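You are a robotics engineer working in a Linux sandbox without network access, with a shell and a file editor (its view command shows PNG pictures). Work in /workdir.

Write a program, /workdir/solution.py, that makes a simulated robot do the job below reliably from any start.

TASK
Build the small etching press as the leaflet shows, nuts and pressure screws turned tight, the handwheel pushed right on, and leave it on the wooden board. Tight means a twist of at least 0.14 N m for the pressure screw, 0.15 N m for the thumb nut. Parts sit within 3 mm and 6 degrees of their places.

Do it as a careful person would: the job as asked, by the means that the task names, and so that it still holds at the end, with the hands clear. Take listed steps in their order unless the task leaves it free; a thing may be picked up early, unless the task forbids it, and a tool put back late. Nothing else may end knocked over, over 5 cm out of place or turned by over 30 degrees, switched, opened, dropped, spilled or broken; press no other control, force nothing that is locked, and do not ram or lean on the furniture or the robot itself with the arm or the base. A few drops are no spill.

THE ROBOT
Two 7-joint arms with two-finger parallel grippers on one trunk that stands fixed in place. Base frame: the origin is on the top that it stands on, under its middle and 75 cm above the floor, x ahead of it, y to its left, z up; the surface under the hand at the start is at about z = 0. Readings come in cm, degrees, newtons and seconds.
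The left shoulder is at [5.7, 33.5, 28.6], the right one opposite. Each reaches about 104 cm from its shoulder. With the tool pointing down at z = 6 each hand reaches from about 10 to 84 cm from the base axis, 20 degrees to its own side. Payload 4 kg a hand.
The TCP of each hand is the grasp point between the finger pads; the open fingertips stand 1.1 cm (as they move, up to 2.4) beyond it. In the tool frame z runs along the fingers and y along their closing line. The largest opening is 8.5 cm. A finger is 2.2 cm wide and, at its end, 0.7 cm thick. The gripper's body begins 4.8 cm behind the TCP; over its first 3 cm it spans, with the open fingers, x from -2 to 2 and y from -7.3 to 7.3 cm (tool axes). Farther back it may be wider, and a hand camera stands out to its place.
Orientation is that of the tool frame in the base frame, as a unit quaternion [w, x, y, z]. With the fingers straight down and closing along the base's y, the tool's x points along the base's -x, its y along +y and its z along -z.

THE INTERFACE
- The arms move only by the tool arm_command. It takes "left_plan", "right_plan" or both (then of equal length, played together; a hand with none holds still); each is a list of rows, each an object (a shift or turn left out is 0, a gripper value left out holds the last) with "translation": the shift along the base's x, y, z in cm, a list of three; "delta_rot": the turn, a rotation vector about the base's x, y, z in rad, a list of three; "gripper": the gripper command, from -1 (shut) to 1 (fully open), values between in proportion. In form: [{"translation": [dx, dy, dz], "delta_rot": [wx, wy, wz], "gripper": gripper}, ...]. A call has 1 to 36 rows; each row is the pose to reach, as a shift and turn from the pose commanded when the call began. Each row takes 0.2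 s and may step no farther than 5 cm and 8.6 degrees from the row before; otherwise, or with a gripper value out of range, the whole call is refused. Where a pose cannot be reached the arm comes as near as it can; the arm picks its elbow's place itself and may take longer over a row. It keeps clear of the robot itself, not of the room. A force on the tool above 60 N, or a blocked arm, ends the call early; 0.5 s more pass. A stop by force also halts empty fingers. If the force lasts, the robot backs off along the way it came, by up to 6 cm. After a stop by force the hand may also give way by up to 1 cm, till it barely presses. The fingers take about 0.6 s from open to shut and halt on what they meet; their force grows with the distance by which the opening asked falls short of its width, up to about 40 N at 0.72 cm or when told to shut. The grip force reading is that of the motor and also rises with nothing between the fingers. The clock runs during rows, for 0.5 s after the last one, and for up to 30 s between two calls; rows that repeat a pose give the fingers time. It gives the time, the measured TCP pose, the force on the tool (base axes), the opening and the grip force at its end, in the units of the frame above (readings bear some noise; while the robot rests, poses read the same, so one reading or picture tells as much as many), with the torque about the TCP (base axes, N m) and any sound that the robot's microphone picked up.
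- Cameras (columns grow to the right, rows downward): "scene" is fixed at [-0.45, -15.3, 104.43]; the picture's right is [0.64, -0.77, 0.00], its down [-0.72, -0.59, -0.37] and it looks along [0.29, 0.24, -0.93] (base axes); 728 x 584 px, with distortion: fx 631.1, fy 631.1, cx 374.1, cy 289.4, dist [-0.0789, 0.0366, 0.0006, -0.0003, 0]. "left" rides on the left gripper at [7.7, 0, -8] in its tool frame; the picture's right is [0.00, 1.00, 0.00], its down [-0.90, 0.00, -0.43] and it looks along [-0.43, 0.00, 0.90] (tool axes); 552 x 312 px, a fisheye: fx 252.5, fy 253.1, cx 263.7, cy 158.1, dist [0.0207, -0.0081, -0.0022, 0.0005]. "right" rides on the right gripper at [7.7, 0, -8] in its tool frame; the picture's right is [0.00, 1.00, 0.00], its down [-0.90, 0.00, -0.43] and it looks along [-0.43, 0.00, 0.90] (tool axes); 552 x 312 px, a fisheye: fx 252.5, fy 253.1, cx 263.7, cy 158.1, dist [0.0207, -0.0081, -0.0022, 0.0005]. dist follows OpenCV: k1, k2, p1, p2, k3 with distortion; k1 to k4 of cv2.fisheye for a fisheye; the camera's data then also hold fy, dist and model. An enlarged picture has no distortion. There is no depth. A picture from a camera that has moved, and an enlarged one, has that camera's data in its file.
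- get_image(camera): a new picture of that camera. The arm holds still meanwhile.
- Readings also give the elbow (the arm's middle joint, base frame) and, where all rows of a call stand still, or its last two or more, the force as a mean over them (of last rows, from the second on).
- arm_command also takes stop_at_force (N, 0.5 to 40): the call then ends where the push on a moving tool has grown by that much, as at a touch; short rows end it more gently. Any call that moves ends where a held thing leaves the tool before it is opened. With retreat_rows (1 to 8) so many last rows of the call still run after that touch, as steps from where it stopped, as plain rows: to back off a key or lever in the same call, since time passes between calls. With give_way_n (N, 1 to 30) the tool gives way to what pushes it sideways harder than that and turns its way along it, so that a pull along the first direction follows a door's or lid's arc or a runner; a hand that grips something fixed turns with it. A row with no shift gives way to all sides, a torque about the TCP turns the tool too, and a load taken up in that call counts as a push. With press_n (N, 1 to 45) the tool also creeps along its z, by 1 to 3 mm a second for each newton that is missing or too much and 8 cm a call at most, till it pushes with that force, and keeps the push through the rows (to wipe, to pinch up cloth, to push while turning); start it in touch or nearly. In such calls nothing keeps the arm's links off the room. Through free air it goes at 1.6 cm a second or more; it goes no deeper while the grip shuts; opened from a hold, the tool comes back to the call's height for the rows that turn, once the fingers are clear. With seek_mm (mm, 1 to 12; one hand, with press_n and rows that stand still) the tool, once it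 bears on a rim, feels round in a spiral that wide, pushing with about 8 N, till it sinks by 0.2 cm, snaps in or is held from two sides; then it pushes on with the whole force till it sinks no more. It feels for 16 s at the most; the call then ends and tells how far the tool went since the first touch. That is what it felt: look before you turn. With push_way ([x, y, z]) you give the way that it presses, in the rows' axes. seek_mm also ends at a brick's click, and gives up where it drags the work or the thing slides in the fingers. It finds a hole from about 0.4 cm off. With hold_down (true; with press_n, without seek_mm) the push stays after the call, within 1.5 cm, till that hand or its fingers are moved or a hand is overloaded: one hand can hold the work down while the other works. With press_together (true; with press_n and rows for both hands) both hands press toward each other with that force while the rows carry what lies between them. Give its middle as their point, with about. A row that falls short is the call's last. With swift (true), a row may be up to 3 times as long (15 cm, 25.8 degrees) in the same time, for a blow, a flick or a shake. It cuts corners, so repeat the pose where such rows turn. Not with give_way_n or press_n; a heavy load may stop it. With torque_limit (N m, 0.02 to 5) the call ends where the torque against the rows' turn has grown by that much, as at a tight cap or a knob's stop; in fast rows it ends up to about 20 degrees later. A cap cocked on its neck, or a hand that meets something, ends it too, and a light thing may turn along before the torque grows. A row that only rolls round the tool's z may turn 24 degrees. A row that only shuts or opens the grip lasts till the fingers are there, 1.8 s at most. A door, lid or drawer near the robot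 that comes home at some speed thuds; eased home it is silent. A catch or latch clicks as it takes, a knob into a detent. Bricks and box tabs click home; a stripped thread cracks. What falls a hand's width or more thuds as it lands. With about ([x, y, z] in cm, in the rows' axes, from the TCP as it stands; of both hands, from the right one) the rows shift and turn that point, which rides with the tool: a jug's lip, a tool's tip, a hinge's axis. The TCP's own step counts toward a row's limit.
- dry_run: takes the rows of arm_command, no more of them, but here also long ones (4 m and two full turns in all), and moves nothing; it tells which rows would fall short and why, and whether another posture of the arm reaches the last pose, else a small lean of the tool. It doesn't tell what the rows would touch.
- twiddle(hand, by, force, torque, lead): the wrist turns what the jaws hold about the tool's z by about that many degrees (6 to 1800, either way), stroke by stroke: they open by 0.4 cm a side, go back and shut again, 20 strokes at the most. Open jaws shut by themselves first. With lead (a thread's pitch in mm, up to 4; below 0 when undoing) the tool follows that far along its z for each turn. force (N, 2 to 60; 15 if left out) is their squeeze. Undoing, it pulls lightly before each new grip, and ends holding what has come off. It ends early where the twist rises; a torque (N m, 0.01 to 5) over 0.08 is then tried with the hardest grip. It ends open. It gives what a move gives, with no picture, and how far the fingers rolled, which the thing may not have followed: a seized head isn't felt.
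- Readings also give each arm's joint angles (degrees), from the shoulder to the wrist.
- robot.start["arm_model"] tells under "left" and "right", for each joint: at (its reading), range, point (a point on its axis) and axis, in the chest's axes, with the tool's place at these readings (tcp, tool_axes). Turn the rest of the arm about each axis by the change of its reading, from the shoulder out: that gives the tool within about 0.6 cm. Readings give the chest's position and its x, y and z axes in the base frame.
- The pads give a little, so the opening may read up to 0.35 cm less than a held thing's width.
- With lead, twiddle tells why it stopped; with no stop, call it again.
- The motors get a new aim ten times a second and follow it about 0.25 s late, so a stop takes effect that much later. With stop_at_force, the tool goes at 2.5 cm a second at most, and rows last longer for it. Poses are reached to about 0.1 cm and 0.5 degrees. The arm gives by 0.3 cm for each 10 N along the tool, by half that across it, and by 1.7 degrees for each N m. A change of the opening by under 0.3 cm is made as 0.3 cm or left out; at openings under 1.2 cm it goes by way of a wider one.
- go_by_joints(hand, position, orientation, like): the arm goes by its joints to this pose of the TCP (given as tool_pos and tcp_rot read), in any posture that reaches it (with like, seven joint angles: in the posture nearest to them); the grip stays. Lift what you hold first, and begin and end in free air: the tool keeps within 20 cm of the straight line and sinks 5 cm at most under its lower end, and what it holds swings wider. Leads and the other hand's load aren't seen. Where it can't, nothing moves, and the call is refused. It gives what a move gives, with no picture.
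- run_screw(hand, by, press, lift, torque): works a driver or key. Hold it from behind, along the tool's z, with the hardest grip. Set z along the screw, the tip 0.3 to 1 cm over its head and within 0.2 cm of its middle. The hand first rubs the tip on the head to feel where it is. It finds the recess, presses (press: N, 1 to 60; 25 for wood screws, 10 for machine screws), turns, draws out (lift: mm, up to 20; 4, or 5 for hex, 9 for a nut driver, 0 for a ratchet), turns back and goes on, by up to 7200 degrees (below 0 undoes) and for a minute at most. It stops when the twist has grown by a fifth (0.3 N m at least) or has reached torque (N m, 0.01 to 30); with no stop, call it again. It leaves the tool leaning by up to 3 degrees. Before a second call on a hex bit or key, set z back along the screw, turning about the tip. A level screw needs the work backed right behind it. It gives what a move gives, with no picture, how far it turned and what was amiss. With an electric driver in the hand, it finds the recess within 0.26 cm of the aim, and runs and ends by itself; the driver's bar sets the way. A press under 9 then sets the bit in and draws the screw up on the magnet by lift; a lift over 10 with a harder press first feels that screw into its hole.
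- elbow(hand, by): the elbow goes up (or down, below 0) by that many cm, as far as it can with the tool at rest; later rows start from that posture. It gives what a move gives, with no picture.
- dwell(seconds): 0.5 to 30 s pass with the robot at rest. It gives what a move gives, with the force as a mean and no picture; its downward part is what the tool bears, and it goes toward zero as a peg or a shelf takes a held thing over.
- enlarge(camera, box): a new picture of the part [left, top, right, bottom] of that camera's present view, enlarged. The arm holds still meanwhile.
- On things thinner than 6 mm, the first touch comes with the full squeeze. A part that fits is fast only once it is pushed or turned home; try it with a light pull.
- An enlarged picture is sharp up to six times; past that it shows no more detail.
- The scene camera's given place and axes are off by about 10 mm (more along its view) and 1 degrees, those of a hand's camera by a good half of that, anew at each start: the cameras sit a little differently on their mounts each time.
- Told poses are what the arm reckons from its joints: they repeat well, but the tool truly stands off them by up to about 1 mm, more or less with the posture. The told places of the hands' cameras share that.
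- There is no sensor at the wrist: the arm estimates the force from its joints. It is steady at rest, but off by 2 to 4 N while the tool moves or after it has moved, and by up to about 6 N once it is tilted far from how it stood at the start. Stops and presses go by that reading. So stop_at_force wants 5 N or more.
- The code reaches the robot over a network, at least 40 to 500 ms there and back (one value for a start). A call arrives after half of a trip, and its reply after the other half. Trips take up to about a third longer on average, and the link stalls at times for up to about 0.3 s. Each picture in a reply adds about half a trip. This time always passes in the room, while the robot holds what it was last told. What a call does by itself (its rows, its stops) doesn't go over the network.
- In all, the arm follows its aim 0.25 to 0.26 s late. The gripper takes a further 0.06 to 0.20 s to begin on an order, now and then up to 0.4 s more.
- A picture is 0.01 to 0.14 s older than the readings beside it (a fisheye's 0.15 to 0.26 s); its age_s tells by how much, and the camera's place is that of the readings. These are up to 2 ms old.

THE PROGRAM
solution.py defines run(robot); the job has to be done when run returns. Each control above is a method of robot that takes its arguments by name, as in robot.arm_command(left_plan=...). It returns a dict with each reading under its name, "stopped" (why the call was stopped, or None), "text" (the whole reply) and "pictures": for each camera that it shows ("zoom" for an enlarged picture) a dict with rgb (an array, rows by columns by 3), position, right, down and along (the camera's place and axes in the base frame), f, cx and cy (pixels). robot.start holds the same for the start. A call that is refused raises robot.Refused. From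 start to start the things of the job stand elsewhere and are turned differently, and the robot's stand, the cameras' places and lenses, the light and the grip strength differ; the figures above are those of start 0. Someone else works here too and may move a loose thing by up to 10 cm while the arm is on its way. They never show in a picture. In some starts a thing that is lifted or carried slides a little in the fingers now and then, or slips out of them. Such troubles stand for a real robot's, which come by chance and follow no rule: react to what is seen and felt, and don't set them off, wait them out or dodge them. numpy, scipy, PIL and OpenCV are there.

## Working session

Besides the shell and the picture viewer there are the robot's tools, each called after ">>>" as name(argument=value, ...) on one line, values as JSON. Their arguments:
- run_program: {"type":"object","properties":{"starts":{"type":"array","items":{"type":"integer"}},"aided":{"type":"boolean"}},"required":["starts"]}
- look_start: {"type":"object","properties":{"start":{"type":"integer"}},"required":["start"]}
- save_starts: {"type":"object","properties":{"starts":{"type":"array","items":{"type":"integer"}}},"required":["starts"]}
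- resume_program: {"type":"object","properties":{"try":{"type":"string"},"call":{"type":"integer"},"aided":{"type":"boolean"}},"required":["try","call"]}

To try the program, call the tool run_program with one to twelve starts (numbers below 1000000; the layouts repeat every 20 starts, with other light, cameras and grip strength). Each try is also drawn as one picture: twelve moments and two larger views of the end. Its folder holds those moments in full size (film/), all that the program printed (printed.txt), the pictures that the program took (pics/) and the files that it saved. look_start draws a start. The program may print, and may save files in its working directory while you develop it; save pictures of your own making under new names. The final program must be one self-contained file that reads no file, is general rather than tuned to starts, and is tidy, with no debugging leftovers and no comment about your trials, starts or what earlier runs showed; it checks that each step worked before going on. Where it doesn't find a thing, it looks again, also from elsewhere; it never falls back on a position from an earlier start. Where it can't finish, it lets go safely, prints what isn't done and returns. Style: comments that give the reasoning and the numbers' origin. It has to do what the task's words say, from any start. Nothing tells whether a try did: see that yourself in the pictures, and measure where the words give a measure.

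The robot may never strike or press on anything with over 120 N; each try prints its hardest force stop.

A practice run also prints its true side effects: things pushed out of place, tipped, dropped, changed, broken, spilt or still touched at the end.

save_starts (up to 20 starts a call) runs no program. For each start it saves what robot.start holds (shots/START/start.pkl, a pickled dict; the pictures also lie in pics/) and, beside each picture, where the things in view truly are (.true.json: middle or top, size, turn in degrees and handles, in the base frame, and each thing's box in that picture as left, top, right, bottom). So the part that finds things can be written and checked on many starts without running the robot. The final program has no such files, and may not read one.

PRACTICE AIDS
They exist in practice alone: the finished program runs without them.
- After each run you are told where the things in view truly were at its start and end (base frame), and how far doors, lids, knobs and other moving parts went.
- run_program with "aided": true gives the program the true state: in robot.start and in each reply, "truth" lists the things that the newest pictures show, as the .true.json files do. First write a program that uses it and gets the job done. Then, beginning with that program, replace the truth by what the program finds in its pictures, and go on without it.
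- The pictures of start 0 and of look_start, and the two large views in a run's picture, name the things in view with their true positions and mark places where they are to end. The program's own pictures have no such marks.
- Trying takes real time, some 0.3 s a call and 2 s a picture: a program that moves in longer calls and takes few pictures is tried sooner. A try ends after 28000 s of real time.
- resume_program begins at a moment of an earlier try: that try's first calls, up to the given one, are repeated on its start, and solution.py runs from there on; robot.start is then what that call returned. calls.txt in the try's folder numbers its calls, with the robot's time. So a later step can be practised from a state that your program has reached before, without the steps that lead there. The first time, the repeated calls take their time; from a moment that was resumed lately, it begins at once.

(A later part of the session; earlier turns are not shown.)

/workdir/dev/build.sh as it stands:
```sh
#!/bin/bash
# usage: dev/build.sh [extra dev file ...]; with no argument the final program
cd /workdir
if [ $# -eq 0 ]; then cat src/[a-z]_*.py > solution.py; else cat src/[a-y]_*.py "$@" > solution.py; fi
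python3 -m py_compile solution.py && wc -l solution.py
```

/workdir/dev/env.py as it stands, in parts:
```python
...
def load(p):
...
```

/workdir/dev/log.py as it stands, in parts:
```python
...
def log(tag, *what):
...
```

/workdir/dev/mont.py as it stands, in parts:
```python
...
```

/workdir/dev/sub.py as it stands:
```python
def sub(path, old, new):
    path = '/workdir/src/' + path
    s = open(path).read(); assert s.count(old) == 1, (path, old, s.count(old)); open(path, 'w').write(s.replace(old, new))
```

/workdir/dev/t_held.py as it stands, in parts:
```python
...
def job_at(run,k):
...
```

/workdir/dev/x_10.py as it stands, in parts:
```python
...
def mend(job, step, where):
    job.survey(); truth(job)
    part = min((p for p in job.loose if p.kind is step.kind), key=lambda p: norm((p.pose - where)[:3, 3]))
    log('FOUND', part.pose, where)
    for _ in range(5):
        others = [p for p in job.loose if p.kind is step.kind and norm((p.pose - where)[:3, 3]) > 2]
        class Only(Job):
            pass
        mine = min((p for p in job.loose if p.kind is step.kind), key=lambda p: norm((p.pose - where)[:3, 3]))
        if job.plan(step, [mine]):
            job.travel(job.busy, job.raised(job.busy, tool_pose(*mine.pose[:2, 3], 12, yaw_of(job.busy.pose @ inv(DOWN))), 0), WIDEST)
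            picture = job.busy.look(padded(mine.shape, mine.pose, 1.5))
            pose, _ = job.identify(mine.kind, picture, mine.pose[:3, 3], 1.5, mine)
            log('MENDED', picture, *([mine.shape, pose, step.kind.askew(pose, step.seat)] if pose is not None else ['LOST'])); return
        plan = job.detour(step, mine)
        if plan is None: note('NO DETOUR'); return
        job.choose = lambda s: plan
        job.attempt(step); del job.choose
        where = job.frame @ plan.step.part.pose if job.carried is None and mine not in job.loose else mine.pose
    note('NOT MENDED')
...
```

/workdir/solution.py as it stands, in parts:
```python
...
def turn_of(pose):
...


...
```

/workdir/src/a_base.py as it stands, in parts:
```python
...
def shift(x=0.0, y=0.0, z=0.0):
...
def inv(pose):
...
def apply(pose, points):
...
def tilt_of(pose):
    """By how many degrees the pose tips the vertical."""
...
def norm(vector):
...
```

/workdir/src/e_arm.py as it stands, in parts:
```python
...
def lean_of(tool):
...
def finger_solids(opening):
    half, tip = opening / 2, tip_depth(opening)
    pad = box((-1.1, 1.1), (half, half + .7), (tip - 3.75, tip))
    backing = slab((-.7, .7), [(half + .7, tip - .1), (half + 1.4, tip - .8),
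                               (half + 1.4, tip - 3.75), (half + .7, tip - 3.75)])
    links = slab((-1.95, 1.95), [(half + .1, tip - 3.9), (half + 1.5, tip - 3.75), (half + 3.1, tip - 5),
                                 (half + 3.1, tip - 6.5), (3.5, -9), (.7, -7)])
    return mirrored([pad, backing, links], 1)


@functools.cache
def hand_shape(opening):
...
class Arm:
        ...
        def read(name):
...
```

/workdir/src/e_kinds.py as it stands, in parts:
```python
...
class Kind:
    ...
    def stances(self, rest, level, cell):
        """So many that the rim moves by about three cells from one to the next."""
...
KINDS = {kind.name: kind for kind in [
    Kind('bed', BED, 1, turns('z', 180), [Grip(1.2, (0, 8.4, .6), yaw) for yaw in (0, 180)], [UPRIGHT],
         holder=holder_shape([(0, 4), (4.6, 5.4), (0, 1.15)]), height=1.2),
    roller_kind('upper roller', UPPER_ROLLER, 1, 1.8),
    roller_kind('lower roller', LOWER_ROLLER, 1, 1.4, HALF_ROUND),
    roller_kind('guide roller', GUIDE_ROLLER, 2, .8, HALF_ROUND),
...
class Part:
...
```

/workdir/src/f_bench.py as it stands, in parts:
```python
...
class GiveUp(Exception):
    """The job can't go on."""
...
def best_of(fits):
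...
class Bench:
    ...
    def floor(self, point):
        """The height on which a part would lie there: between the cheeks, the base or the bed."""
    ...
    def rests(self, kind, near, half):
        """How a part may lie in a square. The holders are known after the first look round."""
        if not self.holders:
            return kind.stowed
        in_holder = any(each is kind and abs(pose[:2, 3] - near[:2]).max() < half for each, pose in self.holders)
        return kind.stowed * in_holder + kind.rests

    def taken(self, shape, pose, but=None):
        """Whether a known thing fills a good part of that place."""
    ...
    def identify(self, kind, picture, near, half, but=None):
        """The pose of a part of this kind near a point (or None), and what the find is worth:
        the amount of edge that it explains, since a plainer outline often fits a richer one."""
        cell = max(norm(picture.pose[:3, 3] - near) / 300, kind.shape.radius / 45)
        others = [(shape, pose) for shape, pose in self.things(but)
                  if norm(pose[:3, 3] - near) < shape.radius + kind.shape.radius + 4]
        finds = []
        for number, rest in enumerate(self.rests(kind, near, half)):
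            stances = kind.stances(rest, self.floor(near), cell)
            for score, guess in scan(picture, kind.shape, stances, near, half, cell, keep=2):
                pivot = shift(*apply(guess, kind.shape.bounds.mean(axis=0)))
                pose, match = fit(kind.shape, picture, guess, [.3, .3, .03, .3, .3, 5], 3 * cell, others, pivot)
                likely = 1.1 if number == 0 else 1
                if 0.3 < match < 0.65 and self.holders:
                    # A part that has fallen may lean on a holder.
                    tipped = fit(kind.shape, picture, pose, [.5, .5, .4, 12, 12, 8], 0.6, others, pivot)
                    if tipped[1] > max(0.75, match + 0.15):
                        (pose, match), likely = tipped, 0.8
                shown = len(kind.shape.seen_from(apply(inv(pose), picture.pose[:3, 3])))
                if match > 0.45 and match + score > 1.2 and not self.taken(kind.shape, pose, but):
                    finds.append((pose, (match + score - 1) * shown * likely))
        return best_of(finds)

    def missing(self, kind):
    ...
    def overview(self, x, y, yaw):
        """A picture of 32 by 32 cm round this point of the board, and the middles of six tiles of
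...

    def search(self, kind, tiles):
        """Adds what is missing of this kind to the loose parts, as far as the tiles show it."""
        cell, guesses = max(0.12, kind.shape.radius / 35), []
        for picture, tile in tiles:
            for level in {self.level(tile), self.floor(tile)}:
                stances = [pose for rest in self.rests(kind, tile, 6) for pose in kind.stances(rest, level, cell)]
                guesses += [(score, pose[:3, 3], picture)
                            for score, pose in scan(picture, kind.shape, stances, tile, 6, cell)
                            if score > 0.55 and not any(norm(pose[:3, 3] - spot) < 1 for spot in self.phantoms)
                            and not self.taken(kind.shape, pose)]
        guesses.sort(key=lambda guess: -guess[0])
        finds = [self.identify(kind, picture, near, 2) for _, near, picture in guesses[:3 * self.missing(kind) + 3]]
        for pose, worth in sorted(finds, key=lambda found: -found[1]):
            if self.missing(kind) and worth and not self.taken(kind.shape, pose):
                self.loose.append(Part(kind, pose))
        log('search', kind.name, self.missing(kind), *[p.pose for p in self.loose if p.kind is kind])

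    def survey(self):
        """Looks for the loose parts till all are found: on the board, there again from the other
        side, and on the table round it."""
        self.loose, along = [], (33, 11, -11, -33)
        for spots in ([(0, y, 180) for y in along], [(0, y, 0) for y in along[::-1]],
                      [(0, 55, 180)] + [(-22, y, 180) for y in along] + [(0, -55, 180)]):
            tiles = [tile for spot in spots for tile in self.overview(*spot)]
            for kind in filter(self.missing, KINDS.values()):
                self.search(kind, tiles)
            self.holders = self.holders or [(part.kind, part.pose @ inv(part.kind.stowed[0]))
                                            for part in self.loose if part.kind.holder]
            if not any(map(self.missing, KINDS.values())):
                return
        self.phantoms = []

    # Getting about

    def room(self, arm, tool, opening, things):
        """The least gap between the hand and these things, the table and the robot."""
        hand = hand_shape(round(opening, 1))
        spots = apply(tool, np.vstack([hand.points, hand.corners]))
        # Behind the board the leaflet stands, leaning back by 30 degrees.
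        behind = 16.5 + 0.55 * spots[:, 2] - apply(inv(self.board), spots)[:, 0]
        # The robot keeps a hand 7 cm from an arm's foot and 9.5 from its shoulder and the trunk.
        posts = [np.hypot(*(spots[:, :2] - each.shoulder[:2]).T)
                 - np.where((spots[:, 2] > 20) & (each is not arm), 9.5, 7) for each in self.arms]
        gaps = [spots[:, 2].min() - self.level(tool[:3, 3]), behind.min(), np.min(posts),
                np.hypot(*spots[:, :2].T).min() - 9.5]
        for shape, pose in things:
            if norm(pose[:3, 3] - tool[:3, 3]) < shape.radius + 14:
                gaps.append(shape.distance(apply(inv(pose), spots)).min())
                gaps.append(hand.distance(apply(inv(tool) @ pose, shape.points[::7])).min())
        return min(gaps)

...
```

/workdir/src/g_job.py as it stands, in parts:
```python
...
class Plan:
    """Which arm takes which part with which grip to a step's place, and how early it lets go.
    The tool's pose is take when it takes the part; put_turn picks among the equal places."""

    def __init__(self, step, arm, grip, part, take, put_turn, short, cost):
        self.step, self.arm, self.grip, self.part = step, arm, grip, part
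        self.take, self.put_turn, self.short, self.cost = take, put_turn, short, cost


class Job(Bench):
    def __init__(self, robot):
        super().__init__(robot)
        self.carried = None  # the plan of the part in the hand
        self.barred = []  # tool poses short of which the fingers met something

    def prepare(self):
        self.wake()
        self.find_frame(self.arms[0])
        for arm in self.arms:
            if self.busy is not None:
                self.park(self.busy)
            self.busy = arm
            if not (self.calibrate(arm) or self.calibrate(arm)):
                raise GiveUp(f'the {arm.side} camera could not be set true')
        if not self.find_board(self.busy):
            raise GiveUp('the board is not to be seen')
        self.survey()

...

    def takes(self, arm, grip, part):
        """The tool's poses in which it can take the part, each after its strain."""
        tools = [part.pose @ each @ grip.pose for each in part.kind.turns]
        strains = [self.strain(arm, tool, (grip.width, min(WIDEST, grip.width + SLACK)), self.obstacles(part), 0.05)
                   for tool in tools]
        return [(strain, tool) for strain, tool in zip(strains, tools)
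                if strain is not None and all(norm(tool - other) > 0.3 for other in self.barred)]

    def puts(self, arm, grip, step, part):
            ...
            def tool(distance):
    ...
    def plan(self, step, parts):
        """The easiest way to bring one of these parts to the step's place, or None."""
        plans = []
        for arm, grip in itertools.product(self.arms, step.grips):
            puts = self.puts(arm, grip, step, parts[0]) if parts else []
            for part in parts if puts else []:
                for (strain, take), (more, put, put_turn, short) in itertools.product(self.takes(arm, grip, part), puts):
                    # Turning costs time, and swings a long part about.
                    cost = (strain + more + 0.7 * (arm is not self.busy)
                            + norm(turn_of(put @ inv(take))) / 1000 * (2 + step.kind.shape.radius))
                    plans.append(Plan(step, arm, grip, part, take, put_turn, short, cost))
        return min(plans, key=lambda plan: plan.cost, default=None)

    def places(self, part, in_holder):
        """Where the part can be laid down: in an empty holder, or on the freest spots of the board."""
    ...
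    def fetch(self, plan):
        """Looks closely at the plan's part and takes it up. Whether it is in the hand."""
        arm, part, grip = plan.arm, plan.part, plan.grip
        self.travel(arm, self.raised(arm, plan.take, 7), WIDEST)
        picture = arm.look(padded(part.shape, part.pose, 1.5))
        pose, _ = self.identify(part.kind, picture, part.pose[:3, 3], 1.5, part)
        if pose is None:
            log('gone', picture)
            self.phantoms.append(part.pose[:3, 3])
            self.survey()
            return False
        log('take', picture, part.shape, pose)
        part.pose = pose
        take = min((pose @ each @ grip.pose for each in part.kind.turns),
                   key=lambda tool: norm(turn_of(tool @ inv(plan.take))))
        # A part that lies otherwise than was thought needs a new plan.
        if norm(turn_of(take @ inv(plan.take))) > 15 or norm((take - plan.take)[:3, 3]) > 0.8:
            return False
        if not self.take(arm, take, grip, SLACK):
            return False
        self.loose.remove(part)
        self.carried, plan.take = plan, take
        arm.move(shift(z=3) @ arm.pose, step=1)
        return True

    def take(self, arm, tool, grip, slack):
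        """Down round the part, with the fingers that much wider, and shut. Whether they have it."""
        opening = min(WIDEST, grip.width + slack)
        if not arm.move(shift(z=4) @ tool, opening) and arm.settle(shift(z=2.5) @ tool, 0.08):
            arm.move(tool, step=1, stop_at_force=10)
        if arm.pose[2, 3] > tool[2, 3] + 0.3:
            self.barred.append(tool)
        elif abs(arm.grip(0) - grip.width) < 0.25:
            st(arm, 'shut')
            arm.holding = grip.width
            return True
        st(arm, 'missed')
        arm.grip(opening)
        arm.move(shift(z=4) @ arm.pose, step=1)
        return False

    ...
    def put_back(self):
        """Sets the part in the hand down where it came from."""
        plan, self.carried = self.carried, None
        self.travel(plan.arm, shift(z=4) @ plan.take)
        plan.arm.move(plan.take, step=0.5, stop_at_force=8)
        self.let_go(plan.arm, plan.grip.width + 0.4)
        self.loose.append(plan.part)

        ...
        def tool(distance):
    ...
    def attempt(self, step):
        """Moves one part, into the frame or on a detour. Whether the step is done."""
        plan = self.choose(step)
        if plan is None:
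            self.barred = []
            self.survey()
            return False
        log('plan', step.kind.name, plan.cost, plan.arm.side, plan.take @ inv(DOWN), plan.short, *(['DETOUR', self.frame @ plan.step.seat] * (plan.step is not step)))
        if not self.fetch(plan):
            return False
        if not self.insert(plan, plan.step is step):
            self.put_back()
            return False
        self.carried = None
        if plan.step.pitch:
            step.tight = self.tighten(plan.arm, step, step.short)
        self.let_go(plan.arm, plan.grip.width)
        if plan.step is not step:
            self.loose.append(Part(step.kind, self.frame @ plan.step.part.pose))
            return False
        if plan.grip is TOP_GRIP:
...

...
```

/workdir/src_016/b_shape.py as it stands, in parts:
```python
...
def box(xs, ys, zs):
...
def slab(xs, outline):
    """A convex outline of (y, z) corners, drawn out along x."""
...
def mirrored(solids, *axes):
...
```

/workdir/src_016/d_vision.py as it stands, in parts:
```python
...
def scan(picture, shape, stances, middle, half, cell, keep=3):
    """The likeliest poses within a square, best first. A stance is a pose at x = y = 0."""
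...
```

View /tmp/a.png

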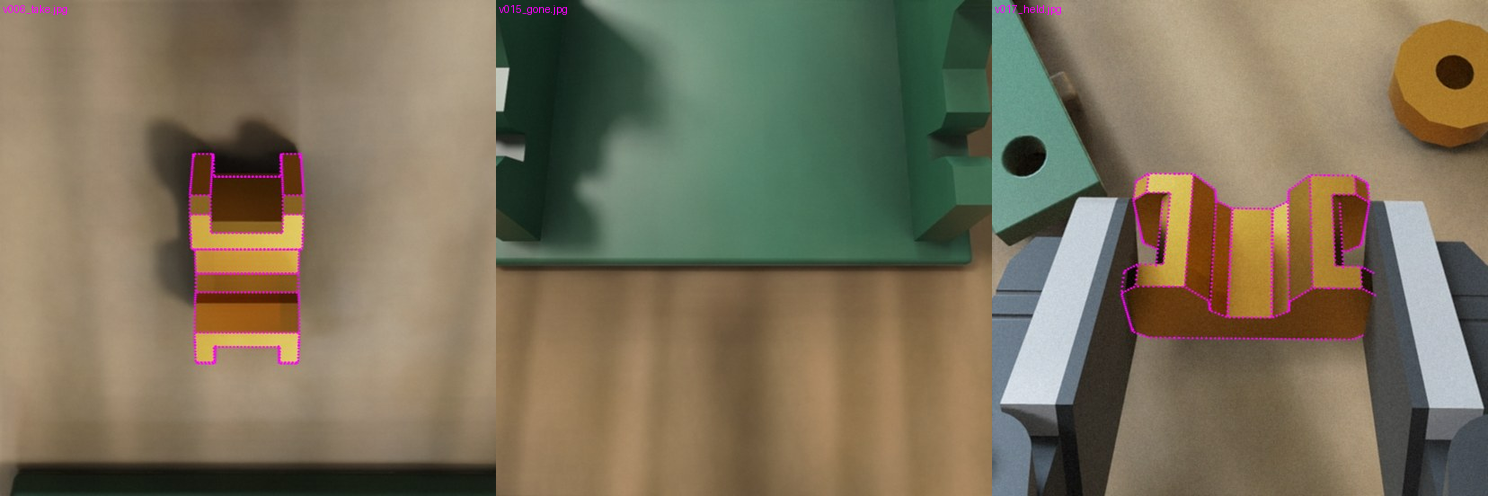

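```bash
cd /workdir && grep -h 'search' runs/019_start*/log.txt | sed 's/  */ /g' | awk '{ for(i=3;i<=NF;i++) if ($i ~ /^[0-9]$/) { if ($i>0) print $1,$3,$4,$i; break } }' | sort | uniq -c | head -20
cat > dev/t_survey.py <<'E'
exec(open('/workdir/dev/t_held.py').read().split("if __name__")[0])
run,first=sys.argv[1],int(sys.argv[2])
job=job_at(run,0); old=job.loose
pics=[load(f'/workdir/runs/{run}/v{first+i:03d}_survey.pkl') for i in range(4)]
tiles=[(p,t) for p,y in zip(pics,(33,11,-11,-33)) for t in apply(job.board@shift(0,y),box((-11,0,11),(-5.5,5.5),(0,)))]
_fit=fit; FITS=[]
def fit(*a,**k):
    r=_fit(*a,**k); FITS.append(r); return r
_id=Job.identify
def ident(self,kind,picture,near,half,but=None):
    FITS.clear(); pose,w=_id(self,kind,picture,near,half,but)
    if pose is not None:
        m=[f[1] for f in FITS if f[0] is pose][0]
        d=min(norm(p.pose[:2,3]-pose[:2,3]) for p in old if p.kind is kind)
        print(f'   {kind.name} {pose[:3,3].round(1)} tilt {tilt_of(pose):.0f} match {m:.2f} worth {w:.2f} d {d:.1f}')
    return pose,w
Job.identify=ident
job.loose=[]
for kind in KINDS.values():
    t=time.time(); job.search(kind,tiles); print(kind.name,job.missing(kind),[round(min(norm(p.pose[:2,3]-q.pose[:2,3]) for p in old if p.kind is kind),1) for q in job.loose if q.kind is kind],f'{time.time()-t:.0f}s')
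E
export OMP_NUM_THREADS=1; python3 dev/t_survey.py 019_start3 8 > /tmp/o1 2>&1 & python3 dev/t_survey.py 019_start9 8 > /tmp/o2 2>&1; wait; cat /tmp/o1 /tmp/o2
```

```text
      1 [107|313s] upper roller 1
      1 [125|370s] upper roller 1
      1 [144|396s] upper roller 1
      1 [160|456s] upper roller 1
      1 [170|450s] guide roller 2
      1 [251|671s] guide roller 2
      1 [57|135s] thumb nut 1
      1 [89|234s] guide roller 2
      1 [94|242s] guide roller 1
      1 [94|242s] upper roller 1
   bed [41.3 24.7  2.1] tilt 0 match 0.85 worth 437.20 d 0.1
   bed [41.3 24.7  2.1] tilt 0 match 0.87 worth 436.16 d 0.1
bed 0 [0.1] 3s
   upper roller [ 28.8 -20.9   3.4] tilt 0 match 0.76 worth 484.77 d 0.1
upper roller 0 [0.1] 5s
   lower roller [26.8 23.1  3. ] tilt 0 match 0.79 worth 457.58 d 0.1
   lower roller [26.8 23.2  3. ] tilt 0 match 0.74 worth 404.82 d 0.0
   lower roller [26.8 23.1  3. ] tilt 0 match 0.79 worth 449.41 d 0.1
   lower roller [26.8 23.2  3. ] tilt 0 match 0.74 worth 417.18 d 0.0
lower roller 0 [0.1] 5s
   guide roller [26.8 35.2  2.4] tilt 0 match 0.68 worth 329.56 d 0.1
   guide roller [26.8 30.2  2.4] tilt 0 match 0.75 worth 324.83 d 0.1
guide roller 0 [0.1, 0.1] 4s
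   handwheel [ 23.7 -30.9   4.9] tilt 0 match 0.86 worth 659.03 d 0.1
   handwheel [ 23.7 -30.9   4.9] tilt 0 match 0.86 worth 657.59 d 0.1
handwheel 0 [0.1] 5s
   bridge [33.2 -7.5  2.6] tilt 90 match 0.70 worth 344.65 d 15.4
   bridge [33.2 -7.5  2.6] tilt 90 match 0.70 worth 348.68 d 15.4
   bridge [32.9 -7.6  2.6] tilt 90 match 0.70 worth 350.85 d 15.5
   bridge [31.3  9.6  2.6] tilt 90 match 0.70 worth 326.88 d 30.2
   bridge [31.3  9.6  2.6] tilt 90 match 0.70 worth 336.19 d 30.2
bridge 0 [15.5, 30.2] 6s
   pressure screw [ 31.7 -27.9   0.9] tilt 0 match 0.91 worth 256.78 d 0.1
   pressure screw [ 31.7 -33.9   0.9] tilt 0 match 0.83 worth 229.40 d 0.0
pressure screw 0 [0.1, 0.0] 10s
   bearing block [ 22.8 -13.4   1.7] tilt 180 match 0.90 worth 462.46 d 0.0
   bearing block [22.8 15.6  1.7] tilt 0 match 0.88 worth 725.22 d 0.1
   bearing block [ 34.3 -13.7   1.7] tilt 0 match 0.88 worth 607.76 d 0.0
   bearing block [29.8 16.2  1.7] tilt 90 match 0.73 worth 429.30 d 7.0
   bearing block [ 34.3 -13.6   1.7] tilt 0 match 0.72 worth 487.39 d 0.1
   bearing block [ 40.  -31.4   2.5] tilt 90 match 0.45 worth 157.53 d 18.7
   bearing block [ 40.  -31.4   2.5] tilt 90 match 0.46 worth 159.21 d 18.7
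   bearing block [22.8 15.6  1.7] tilt 0 match 0.89 worth 700.87 d 0.1
   bearing block [29.8 16.2  1.7] tilt 90 match 0.73 worth 430.38 d 7.0
   bearing block [29.8 16.2  1.7] tilt 90 match 0.73 worth 438.21 d 7.0
   bearing block [ 22.8 -13.4   1.7] tilt 180 match 0.89 worth 479.49 d 0.0
bearing block 0 [0.1, 0.0, 0.0, 7.0] 10s
   thumb nut [ 39.9 -31.2   0.9] tilt 0 match 1.00 worth 321.06 d 0.0
   thumb nut [ 40.  -14.5   0.9] tilt 0 match 0.90 worth 309.33 d 0.1
   thumb nut [ 40.  -20.1   0.9] tilt 0 match 0.88 worth 301.70 d 0.1
   thumb nut [ 39.9 -25.6   0.9] tilt 0 match 0.89 worth 302.23 d 0.1
   thumb nut [ 39.9 -31.2   0.9] tilt 0 match 1.00 worth 320.92 d 0.0
   thumb nut [ 39.9 -20.    0.9] tilt 0 match 0.90 worth 301.34 d 0.1
   thumb nut [ 39.9 -31.2   0.9] tilt 0 match 1.00 worth 320.23 d 0.0
   thumb nut [ 39.9 -25.6   0.9] tilt 0 match 0.90 worth 309.74 d 0.1
   thumb nut [ 39.9 -31.2   0.9] tilt 0 match 1.00 worth 319.01 d 0.0
   thumb nut [ 40.  -14.5   0.9] tilt 0 match 0.90 worth 310.55 d 0.1
   thumb nut [ 39.9 -31.2   0.9] tilt 0 match 1.00 worth 321.73 d 0.0
   thumb nut [ 39.9 -20.    0.9] tilt 0 match 0.90 worth 300.60 d 0.1
thumb nut 0 [0.0, 0.1, 0.1, 0.1] 3s
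   bed [36.3 39.7  2.1] tilt 0 match 0.89 worth 470.91 d 0.1
bed 0 [0.1] 3s
upper roller 1 [] 5s
   lower roller [21.8 38.1  3. ] tilt 0 match 0.68 worth 398.51 d 0.1
lower roller 0 [0.1] 3s
   guide roller [21.8 50.1  2.4] tilt 0 match 0.64 worth 340.25 d 0.1
guide roller 1 [0.1] 4s
   handwheel [ 18.8 -15.9   4.9] tilt 0 match 0.88 worth 660.42 d 0.0
   handwheel [ 18.8 -15.9   4.9] tilt 0 match 0.89 worth 668.68 d 0.0
handwheel 0 [0.0] 7s
   bridge [28.   7.5  2.6] tilt 90 match 0.66 worth 343.72 d 15.5
   bridge [28.1  7.5  2.6] tilt 90 match 0.67 worth 350.25 d 15.5
   bridge [28.   7.5  2.6] tilt 90 match 0.66 worth 340.83 d 15.5
   bridge [26.3 24.6  2.6] tilt 90 match 0.69 worth 313.01 d 30.3
   bridge [26.3 24.6  2.6] tilt 90 match 0.69 worth 313.18 d 30.3
   bridge [28.4 24.6  2.6] tilt 90 match 0.56 worth 268.79 d 29.4
bridge 0 [15.5, 30.3] 7s
   pressure screw [ 26.8 -12.9   0.9] tilt 0 match 0.94 worth 256.97 d 0.0
   pressure screw [ 26.8 -18.9   0.9] tilt 0 match 0.96 worth 269.50 d 0.0
pressure screw 0 [0.0, 0.0] 11s
   bearing block [17.8  1.6  1.7] tilt 180 match 0.87 worth 447.22 d 0.1
   bearing block [16.8  7.3  1.7] tilt 90 match 0.81 worth 447.28 d 5.9
   bearing block [17.9 30.6  1.7] tilt 0 match 0.87 worth 703.55 d 0.0
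   bearing block [35.2 -4.8  2.5] tilt 90 match 0.48 worth 171.87 d 12.1
   bearing block [24.9 30.6  1.7] tilt 0 match 0.93 worth 710.88 d 0.0
   bearing block [35.1 -5.   2.5] tilt 90 match 0.45 worth 136.11 d 12.2
   bearing block [33.6  3.4  2.5] tilt 90 match 0.45 worth 135.30 d 9.0
   bearing block [17.9 30.6  1.7] tilt 0 match 0.87 worth 709.13 d 0.0
bearing block 0 [0.0, 0.0, 5.9, 0.1] 10s
   thumb nut [35.  -5.1  0.9] tilt 0 match 0.93 worth 310.97 d 0.1
   thumb nut [ 35.  -10.6   0.9] tilt 0 match 0.88 worth 303.70 d 0.0
   thumb nut [33.6  3.5  0.9] tilt 0 match 0.94 worth 300.57 d 0.0
   thumb nut [ 35.  -16.2   0.9] tilt 0 match 1.00 worth 321.53 d 0.0
   thumb nut [ 35.  -16.2   0.9] tilt 0 match 1.00 worth 316.44 d 0.0
   thumb nut [33.6  3.5  0.9] tilt 0 match 0.96 worth 308.05 d 0.0
   thumb nut [35.  -5.   0.9] tilt 0 match 0.94 worth 308.48 d 0.0
   thumb nut [35.  -5.1  0.9] tilt 0 match 0.88 worth 296.61 d 0.1
   thumb nut [ 35.  -16.2   0.9] tilt 0 match 1.00 worth 316.83 d 0.0
thumb nut 0 [0.0, 0.1, 0.0, 0.0] 3s
```

```bash
cd /workdir && python3 dev/mont.py /tmp/a.png 4 0.7 runs/019_start9/v00{2,3,4,5,8,9}_survey.jpg runs/019_start9/v01{0,1}_survey.jpg
```

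```text
(no output)
```

View /tmp/a.png

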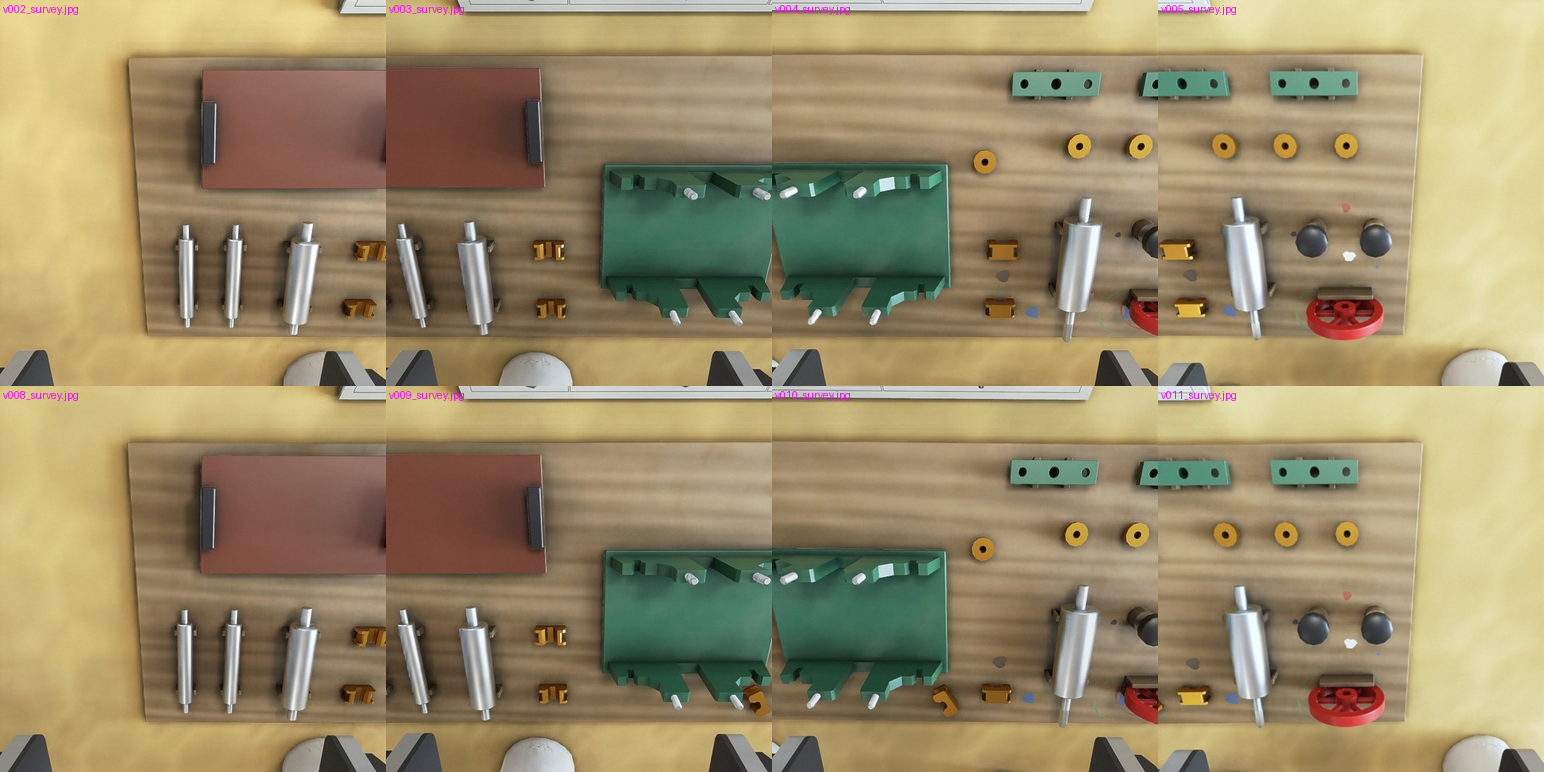

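```bash
cd /workdir && python3 - <<'E'
exec(open('dev/sub.py').read())
sub('f_bench.py','''        """The pose of a part of this kind near a point (or None), and what the find is worth:
        the amount of edge that it explains, since a plainer outline often fits a richer one."""''','''        """The pose of a part of this kind near a point (or None), and how well it fits. Of its
        rests, that one wins which explains the most edge: a plainer outline often fits a richer one."""''')
sub('f_bench.py','''                    finds.append((pose, (match + score - 1) * shown * likely))
        return best_of(finds)
''','''                    finds.append(((pose, match + score), (match + score - 1) * shown * likely))
        return best_of(finds)[0] or (None, 0.0)
''')
s=open('src/f_bench.py').read()
a=s.index('    def search(self, kind, tiles):'); b=s.index('    # Getting about')
s=s[:a]+'''    def search(self, kind, tiles):
        """Adds what is missing of this kind to the loose parts, as far as the tiles show it."""
        cell, guesses, spots = max(0.12, kind.shape.radius / 35), [], []
        for picture, tile in tiles:
            for level, rest in itertools.product({self.level(tile), self.floor(tile)}, self.rests(kind, tile, 6)):
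                guesses += [(score, pose[:3, 3], picture) for score, pose
                            in scan(picture, kind.shape, kind.stances(rest, level, cell), tile, 6, cell)
                            if score > 0.55 and not any(norm(pose[:2, 3] - spot[:2]) < 1.5 for spot in self.phantoms)
                            and not self.taken(kind.shape, pose)]
        for _, near, picture in sorted(guesses, key=lambda guess: -guess[0]):
            if not any(other is picture and norm(near - spot) < 2 for other, spot in spots):
                spots.append((picture, near))
        finds = [self.identify(kind, picture, near, 2) for picture, near in spots[:3 * self.missing(kind) + 6]]
        for pose, merit in sorted(finds, key=lambda found: -found[1]):
            if self.missing(kind) and merit and not self.taken(kind.shape, pose):
                self.loose.append(Part(kind, pose))
        log('search', kind.name, self.missing(kind), *[p.pose for p in self.loose if p.kind is kind])

    def survey(self, *kinds):
        """Looks afresh for the loose parts of these kinds till all are found: on the board, there
        again from the other side, and on the table round it."""
        self.loose, along = [part for part in self.loose if part.kind not in kinds], (33, 11, -11, -33)
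        for spots in ([(0, y, 180) for y in along], [(0, y, 0) for y in along[::-1]],
                      [(0, 55, 180)] + [(-22, y, 180) for y in along] + [(0, -55, 180)]):
            tiles = [tile for spot in spots for tile in self.overview(*spot)]
            for kind in filter(self.missing, kinds):
                self.search(kind, tiles)
            self.holders = self.holders or [(part.kind, part.pose @ inv(part.kind.stowed[0]))
                                            for part in self.loose if part.kind.holder]
            if not any(map(self.missing, kinds)):
                return
        self.phantoms = []

'''+s[b:]
open('src/f_bench.py','w').write(s)
s=open('src/g_job.py').read()
s=s.replace("""            raise GiveUp('the board is not to be seen')
        self.survey()""","""            raise GiveUp('the board is not to be seen')
        self.survey(*KINDS.values())""")
s=s.replace("""            self.phantoms.append(part.pose[:3, 3])
            self.survey()""","""            self.phantoms.append(part.pose[:3, 3])
            self.survey(part.kind)""")
s=s.replace("self.survey()","self.survey(step.kind)")
open('src/g_job.py','w').write(s)
sub('e_arm.py','''    links = slab((-1.95, 1.95), [(half + .1, tip - 3.9), (half + 1.5, tip - 3.75), (half + 3.1, tip - 5),
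                                 (half + 3.1, tip - 6.5), (3.5, -9), (.7, -7)])
    return mirrored([pad, backing, links], 1)''','''    links = slab((-1.95, 1.95), [(half + .1, tip - 3.9), (half + 1.5, tip - 3.75), (half + 3.1, tip - 5),
                                 (half + 3.1, tip - 6.5), (3.5, -9), (.7, -7)])
    # The outer knuckles stay 6.3 out even when the fingers are shut.
    out, back = 6.3 + 0.08 * opening, -6.3 - 0.28 * opening
    knuckle = slab((-1, 1), [(half + 3.1, tip - 4.8), (out, back + .6), (out, back - .6), (3, -9), (half + 2, tip - 5)])
    return mirrored([pad, backing, links, knuckle], 1)''')
sub('f_bench.py','''        gaps = [spots[:, 2].min() - self.level(tool[:3, 3]), behind.min(), np.min(posts),
                np.hypot(*spots[:, :2].T).min() - 9.5]
''','''        posts.append(np.hypot(*spots[:, :2].T) - 9.5)
        # With the hand leaning far, the forearm comes down beside the wrist and wants room too.
        gaps = [spots[:, 2].min() - self.level(tool[:3, 3]), behind.min(),
                np.min(posts) - max(0, lean_of(tool) - 20) / 10]
''')
E
grep -n 'survey(' src/*.py; sed -i 's/job.survey(); truth/job.survey(step.kind); truth/' dev/x_10.py
export OMP_NUM_THREADS=1; python3 dev/t_survey.py 019_start3 8 > /tmp/o1 2>&1 & python3 dev/t_survey.py 019_start9 8 > /tmp/o2 2>&1; wait; cat /tmp/o1 /tmp/o2 | grep -v 'd 0.[01]$'; grep -h '^   [a-z]' /tmp/o1 /tmp/o2 | grep 'd 0.[01]$' | sed 's/\[.*worth//' | sort | awk '{k=$1 $2; if (k!=p) printf "\n%s %s:", $1,$2; p=k; printf " %s",$(NF-2)}'
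```

```text
src/f_bench.py:274:    def survey(self, *kinds):
src/g_job.py:72:        self.survey(*KINDS.values())
src/g_job.py:192:            self.survey(part.kind)
src/g_job.py:518:            self.survey(step.kind)
src/g_job.py:537:        self.survey(step.kind)
src/g_job.py:549:        self.survey(step.kind)
bed 0 [0.1] 3s
upper roller 0 [0.1] 5s
lower roller 0 [0.1] 4s
guide roller 0 [0.1, 0.1] 4s
handwheel 0 [0.1] 4s
   bridge [33.2 -7.5  2.6] tilt 90 match 0.69 worth 1.77 d 15.3
   bridge [31.3  9.6  2.6] tilt 90 match 0.70 worth 1.74 d 30.2
   bridge [31.3  9.6  2.6] tilt 90 match 0.70 worth 1.75 d 30.2
bridge 0 [0.1, 0.0] 6s
pressure screw 0 [0.1, 0.0] 12s
   bearing block [29.8 16.2  1.7] tilt 90 match 0.73 worth 1.63 d 7.0
   bearing block [ 40.2 -14.4   2.5] tilt 90 match 0.46 worth 1.35 d 5.9
bearing block 0 [0.0, 0.1, 0.0, 7.0] 10s
thumb nut 0 [0.0, 0.1, 0.1, 0.1] 3s
bed 0 [0.1] 3s
upper roller 0 [0.0] 5s
lower roller 0 [0.0] 3s
guide roller 0 [0.1, 0.1] 4s
handwheel 0 [0.0] 4s
   bridge [28.   7.5  2.6] tilt 90 match 0.66 worth 1.77 d 15.5
   bridge [26.3 24.6  2.6] tilt 90 match 0.69 worth 1.70 d 30.3
bridge 0 [0.0, 0.0] 7s
pressure screw 0 [0.0, 0.0] 12s
   bearing block [16.8  7.3  1.7] tilt 90 match 0.81 worth 1.90 d 5.9
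   bearing block [35.2 -4.7  2.5] tilt 90 match 0.48 worth 1.34 d 12.1
bearing block 0 [5.9, 0.1, 0.0, 0.0] 10s
thumb nut 0 [0.0, 0.0, 0.1, 0.0] 3s

bearing block: 1.75 1.88 1.88 1.90 1.91 1.93
bed 1.72: 1.72
bed 1.76: 1.76 1.76
bed 1.78: 1.78
bridge 2.29: 2.29 2.29
bridge 2.31: 2.31
bridge 2.32: 2.32
guide roller: 1.77 1.77 1.80 1.82
handwheel 1.92: 1.92
handwheel 1.93: 1.93
lower roller: 1.71 1.72 1.73 1.82 1.88
pressure screw: 2.06 2.15 2.16 2.17
thumb nut: 2.26 2.26 2.27 2.27 2.28 2.30 2.30 2.31 2.34 2.40 2.40
upper roller: 1.64 1.66 1.71 1.77
```

```bash
cd /workdir && export OMP_NUM_THREADS=1; python3 dev/t_plan.py 0 1 3 > /tmp/o1 2>&1 & python3 dev/t_plan.py 4 9 10 > /tmp/o2 2>&1; wait; cat /tmp/o1 /tmp/o2
```

```text
0 [31.814 11.11 ] r r r l r l l l/180 l/180 l l l l l l l l l
1 [26.814  1.11 ] r r r r r r l l/180 l/180 l r r r r r l l l
3 [31.814  1.11 ] r r r r r r l l/180 l/180 l r r r r r l r l
4 [31.814 -3.89 ] r r r r r r l l/180 l/180 l r r r r r r r l
9 [26.814 16.11 ] r r1.5/-20 r l r l l l/180 r/180 r r r r r r r r r
10 [31.814 16.11 ] r r r l l l l l/180 l/180 l l l l l l l l r
```

```bash
cd /workdir && python3 - <<'E'
exec(open('dev/sub.py').read())
sub('f_bench.py','''        in_holder = any(each is kind and abs(pose[:2, 3] - near[:2]).max() < half for each, pose in self.holders)
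        return kind.stowed * in_holder + kind.rests
''','''        offs = [abs(pose[:2, 3] - near[:2]).max() for each, pose in self.holders if each is kind]
        in_holder = kind.holder and (len(offs) < kind.count or min(offs) < half)
        return kind.stowed * bool(in_holder) + kind.rests
''')
sub('f_bench.py','''            self.holders = self.holders or [(part.kind, part.pose @ inv(part.kind.stowed[0]))
                                            for part in self.loose if part.kind.holder]
''','')
sub('g_job.py','''        self.survey(*KINDS.values())
''','''        self.survey(*KINDS.values())
        self.holders = [(part.kind, part.pose @ inv(part.kind.stowed[0])) for part in self.loose if part.kind.holder]
''')
sub('g_job.py','''    The tool's pose is take when it takes the part; put_turn picks among the equal places."""

    def __init__(self, step, arm, grip, part, take, put_turn, short, cost):
        self.step, self.arm, self.grip, self.part = step, arm, grip, part
        self.take, self.put_turn, self.short, self.cost = take, put_turn, short, cost
''','''    take and put are the tool's poses at both ends; put_turn picks among the equal places."""

    def __init__(self, step, arm, grip, part, take, put, put_turn, short, cost):
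        self.step, self.arm, self.grip, self.part = step, arm, grip, part
        self.take, self.put, self.put_turn, self.short, self.cost = take, put, put_turn, short, cost
''')
sub('g_job.py',"plans.append(Plan(step, arm, grip, part, take, put_turn, short, cost))","plans.append(Plan(step, arm, grip, part, take, put, put_turn, short, cost))")
sub('g_job.py','''        return [(strain, tool) for strain, tool in zip(strains, tools)
                if strain is not None and all(norm(tool - other) > 0.3 for other in self.barred)]
''','''        return [(strain, tool) for strain, tool in zip(strains, tools) if strain is not None]
''')
sub('g_job.py','''                    # Turning costs time, and swings a long part about.
                    cost = (strain + more + 0.7 * (arm is not self.busy)
                            + norm(turn_of(put @ inv(take))) / 1000 * (2 + step.kind.shape.radius))
''','''                    # Turning costs time, and swings a long part about.
                    cost = (strain + more + 0.7 * (arm is not self.busy)
                            + norm(turn_of(put @ inv(take))) / 1000 * (2 + step.kind.shape.radius)
                            + sum(2 for tool in (take, put) for other in self.failed if norm(tool - other) < 0.4))
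''')
sub('g_job.py',"        self.barred = []  # tool poses short of which the fingers met something\n","        self.failed = []  # tool poses that were not got to; others are tried before them\n")
sub('g_job.py',"            self.barred.append(tool)\n","            self.failed.append(tool)\n")
sub('g_job.py',"            self.barred = []\n","")
sub('g_job.py','''        plan, self.carried = self.carried, None
''','''        plan, self.carried = self.carried, None
        self.failed.append(plan.put)
''')
E
grep -n barred src/*; dev/build.sh dev/log.py dev/x_7.py; python3 -m pyflakes solution.py 2>/dev/null | head
```

```text
1789 solution.py
```

```bash
cd /workdir && python3 - <<'E'
exec(open('dev/sub.py').read())
sub('g_job.py','''    def takes(self, arm, grip, part):''','''    def failures(self, tool):
        return sum(norm(tool - other) < 0.4 for other in self.failed)

    def takes(self, arm, grip, part):''')
sub('g_job.py','''        return [(strain, tool) for strain, tool in zip(strains, tools) if strain is not None]
''','''        return [(strain, tool) for strain, tool in zip(strains, tools) if strain is not None and self.failures(tool) < 2]
''')
sub('g_job.py','''                            + sum(2 for tool in (take, put) for other in self.failed if norm(tool - other) < 0.4))
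''','''                            + 2 * self.failures(take) + 2 * self.failures(put))
''')
sub('g_job.py','''        if plan is None:
''','''        if plan is None:
            self.failed = []
''')
E
dev/build.sh dev/log.py dev/x_7.py; rm -rf src_020; cp -r src src_020
```

```text
1793 solution.py
```

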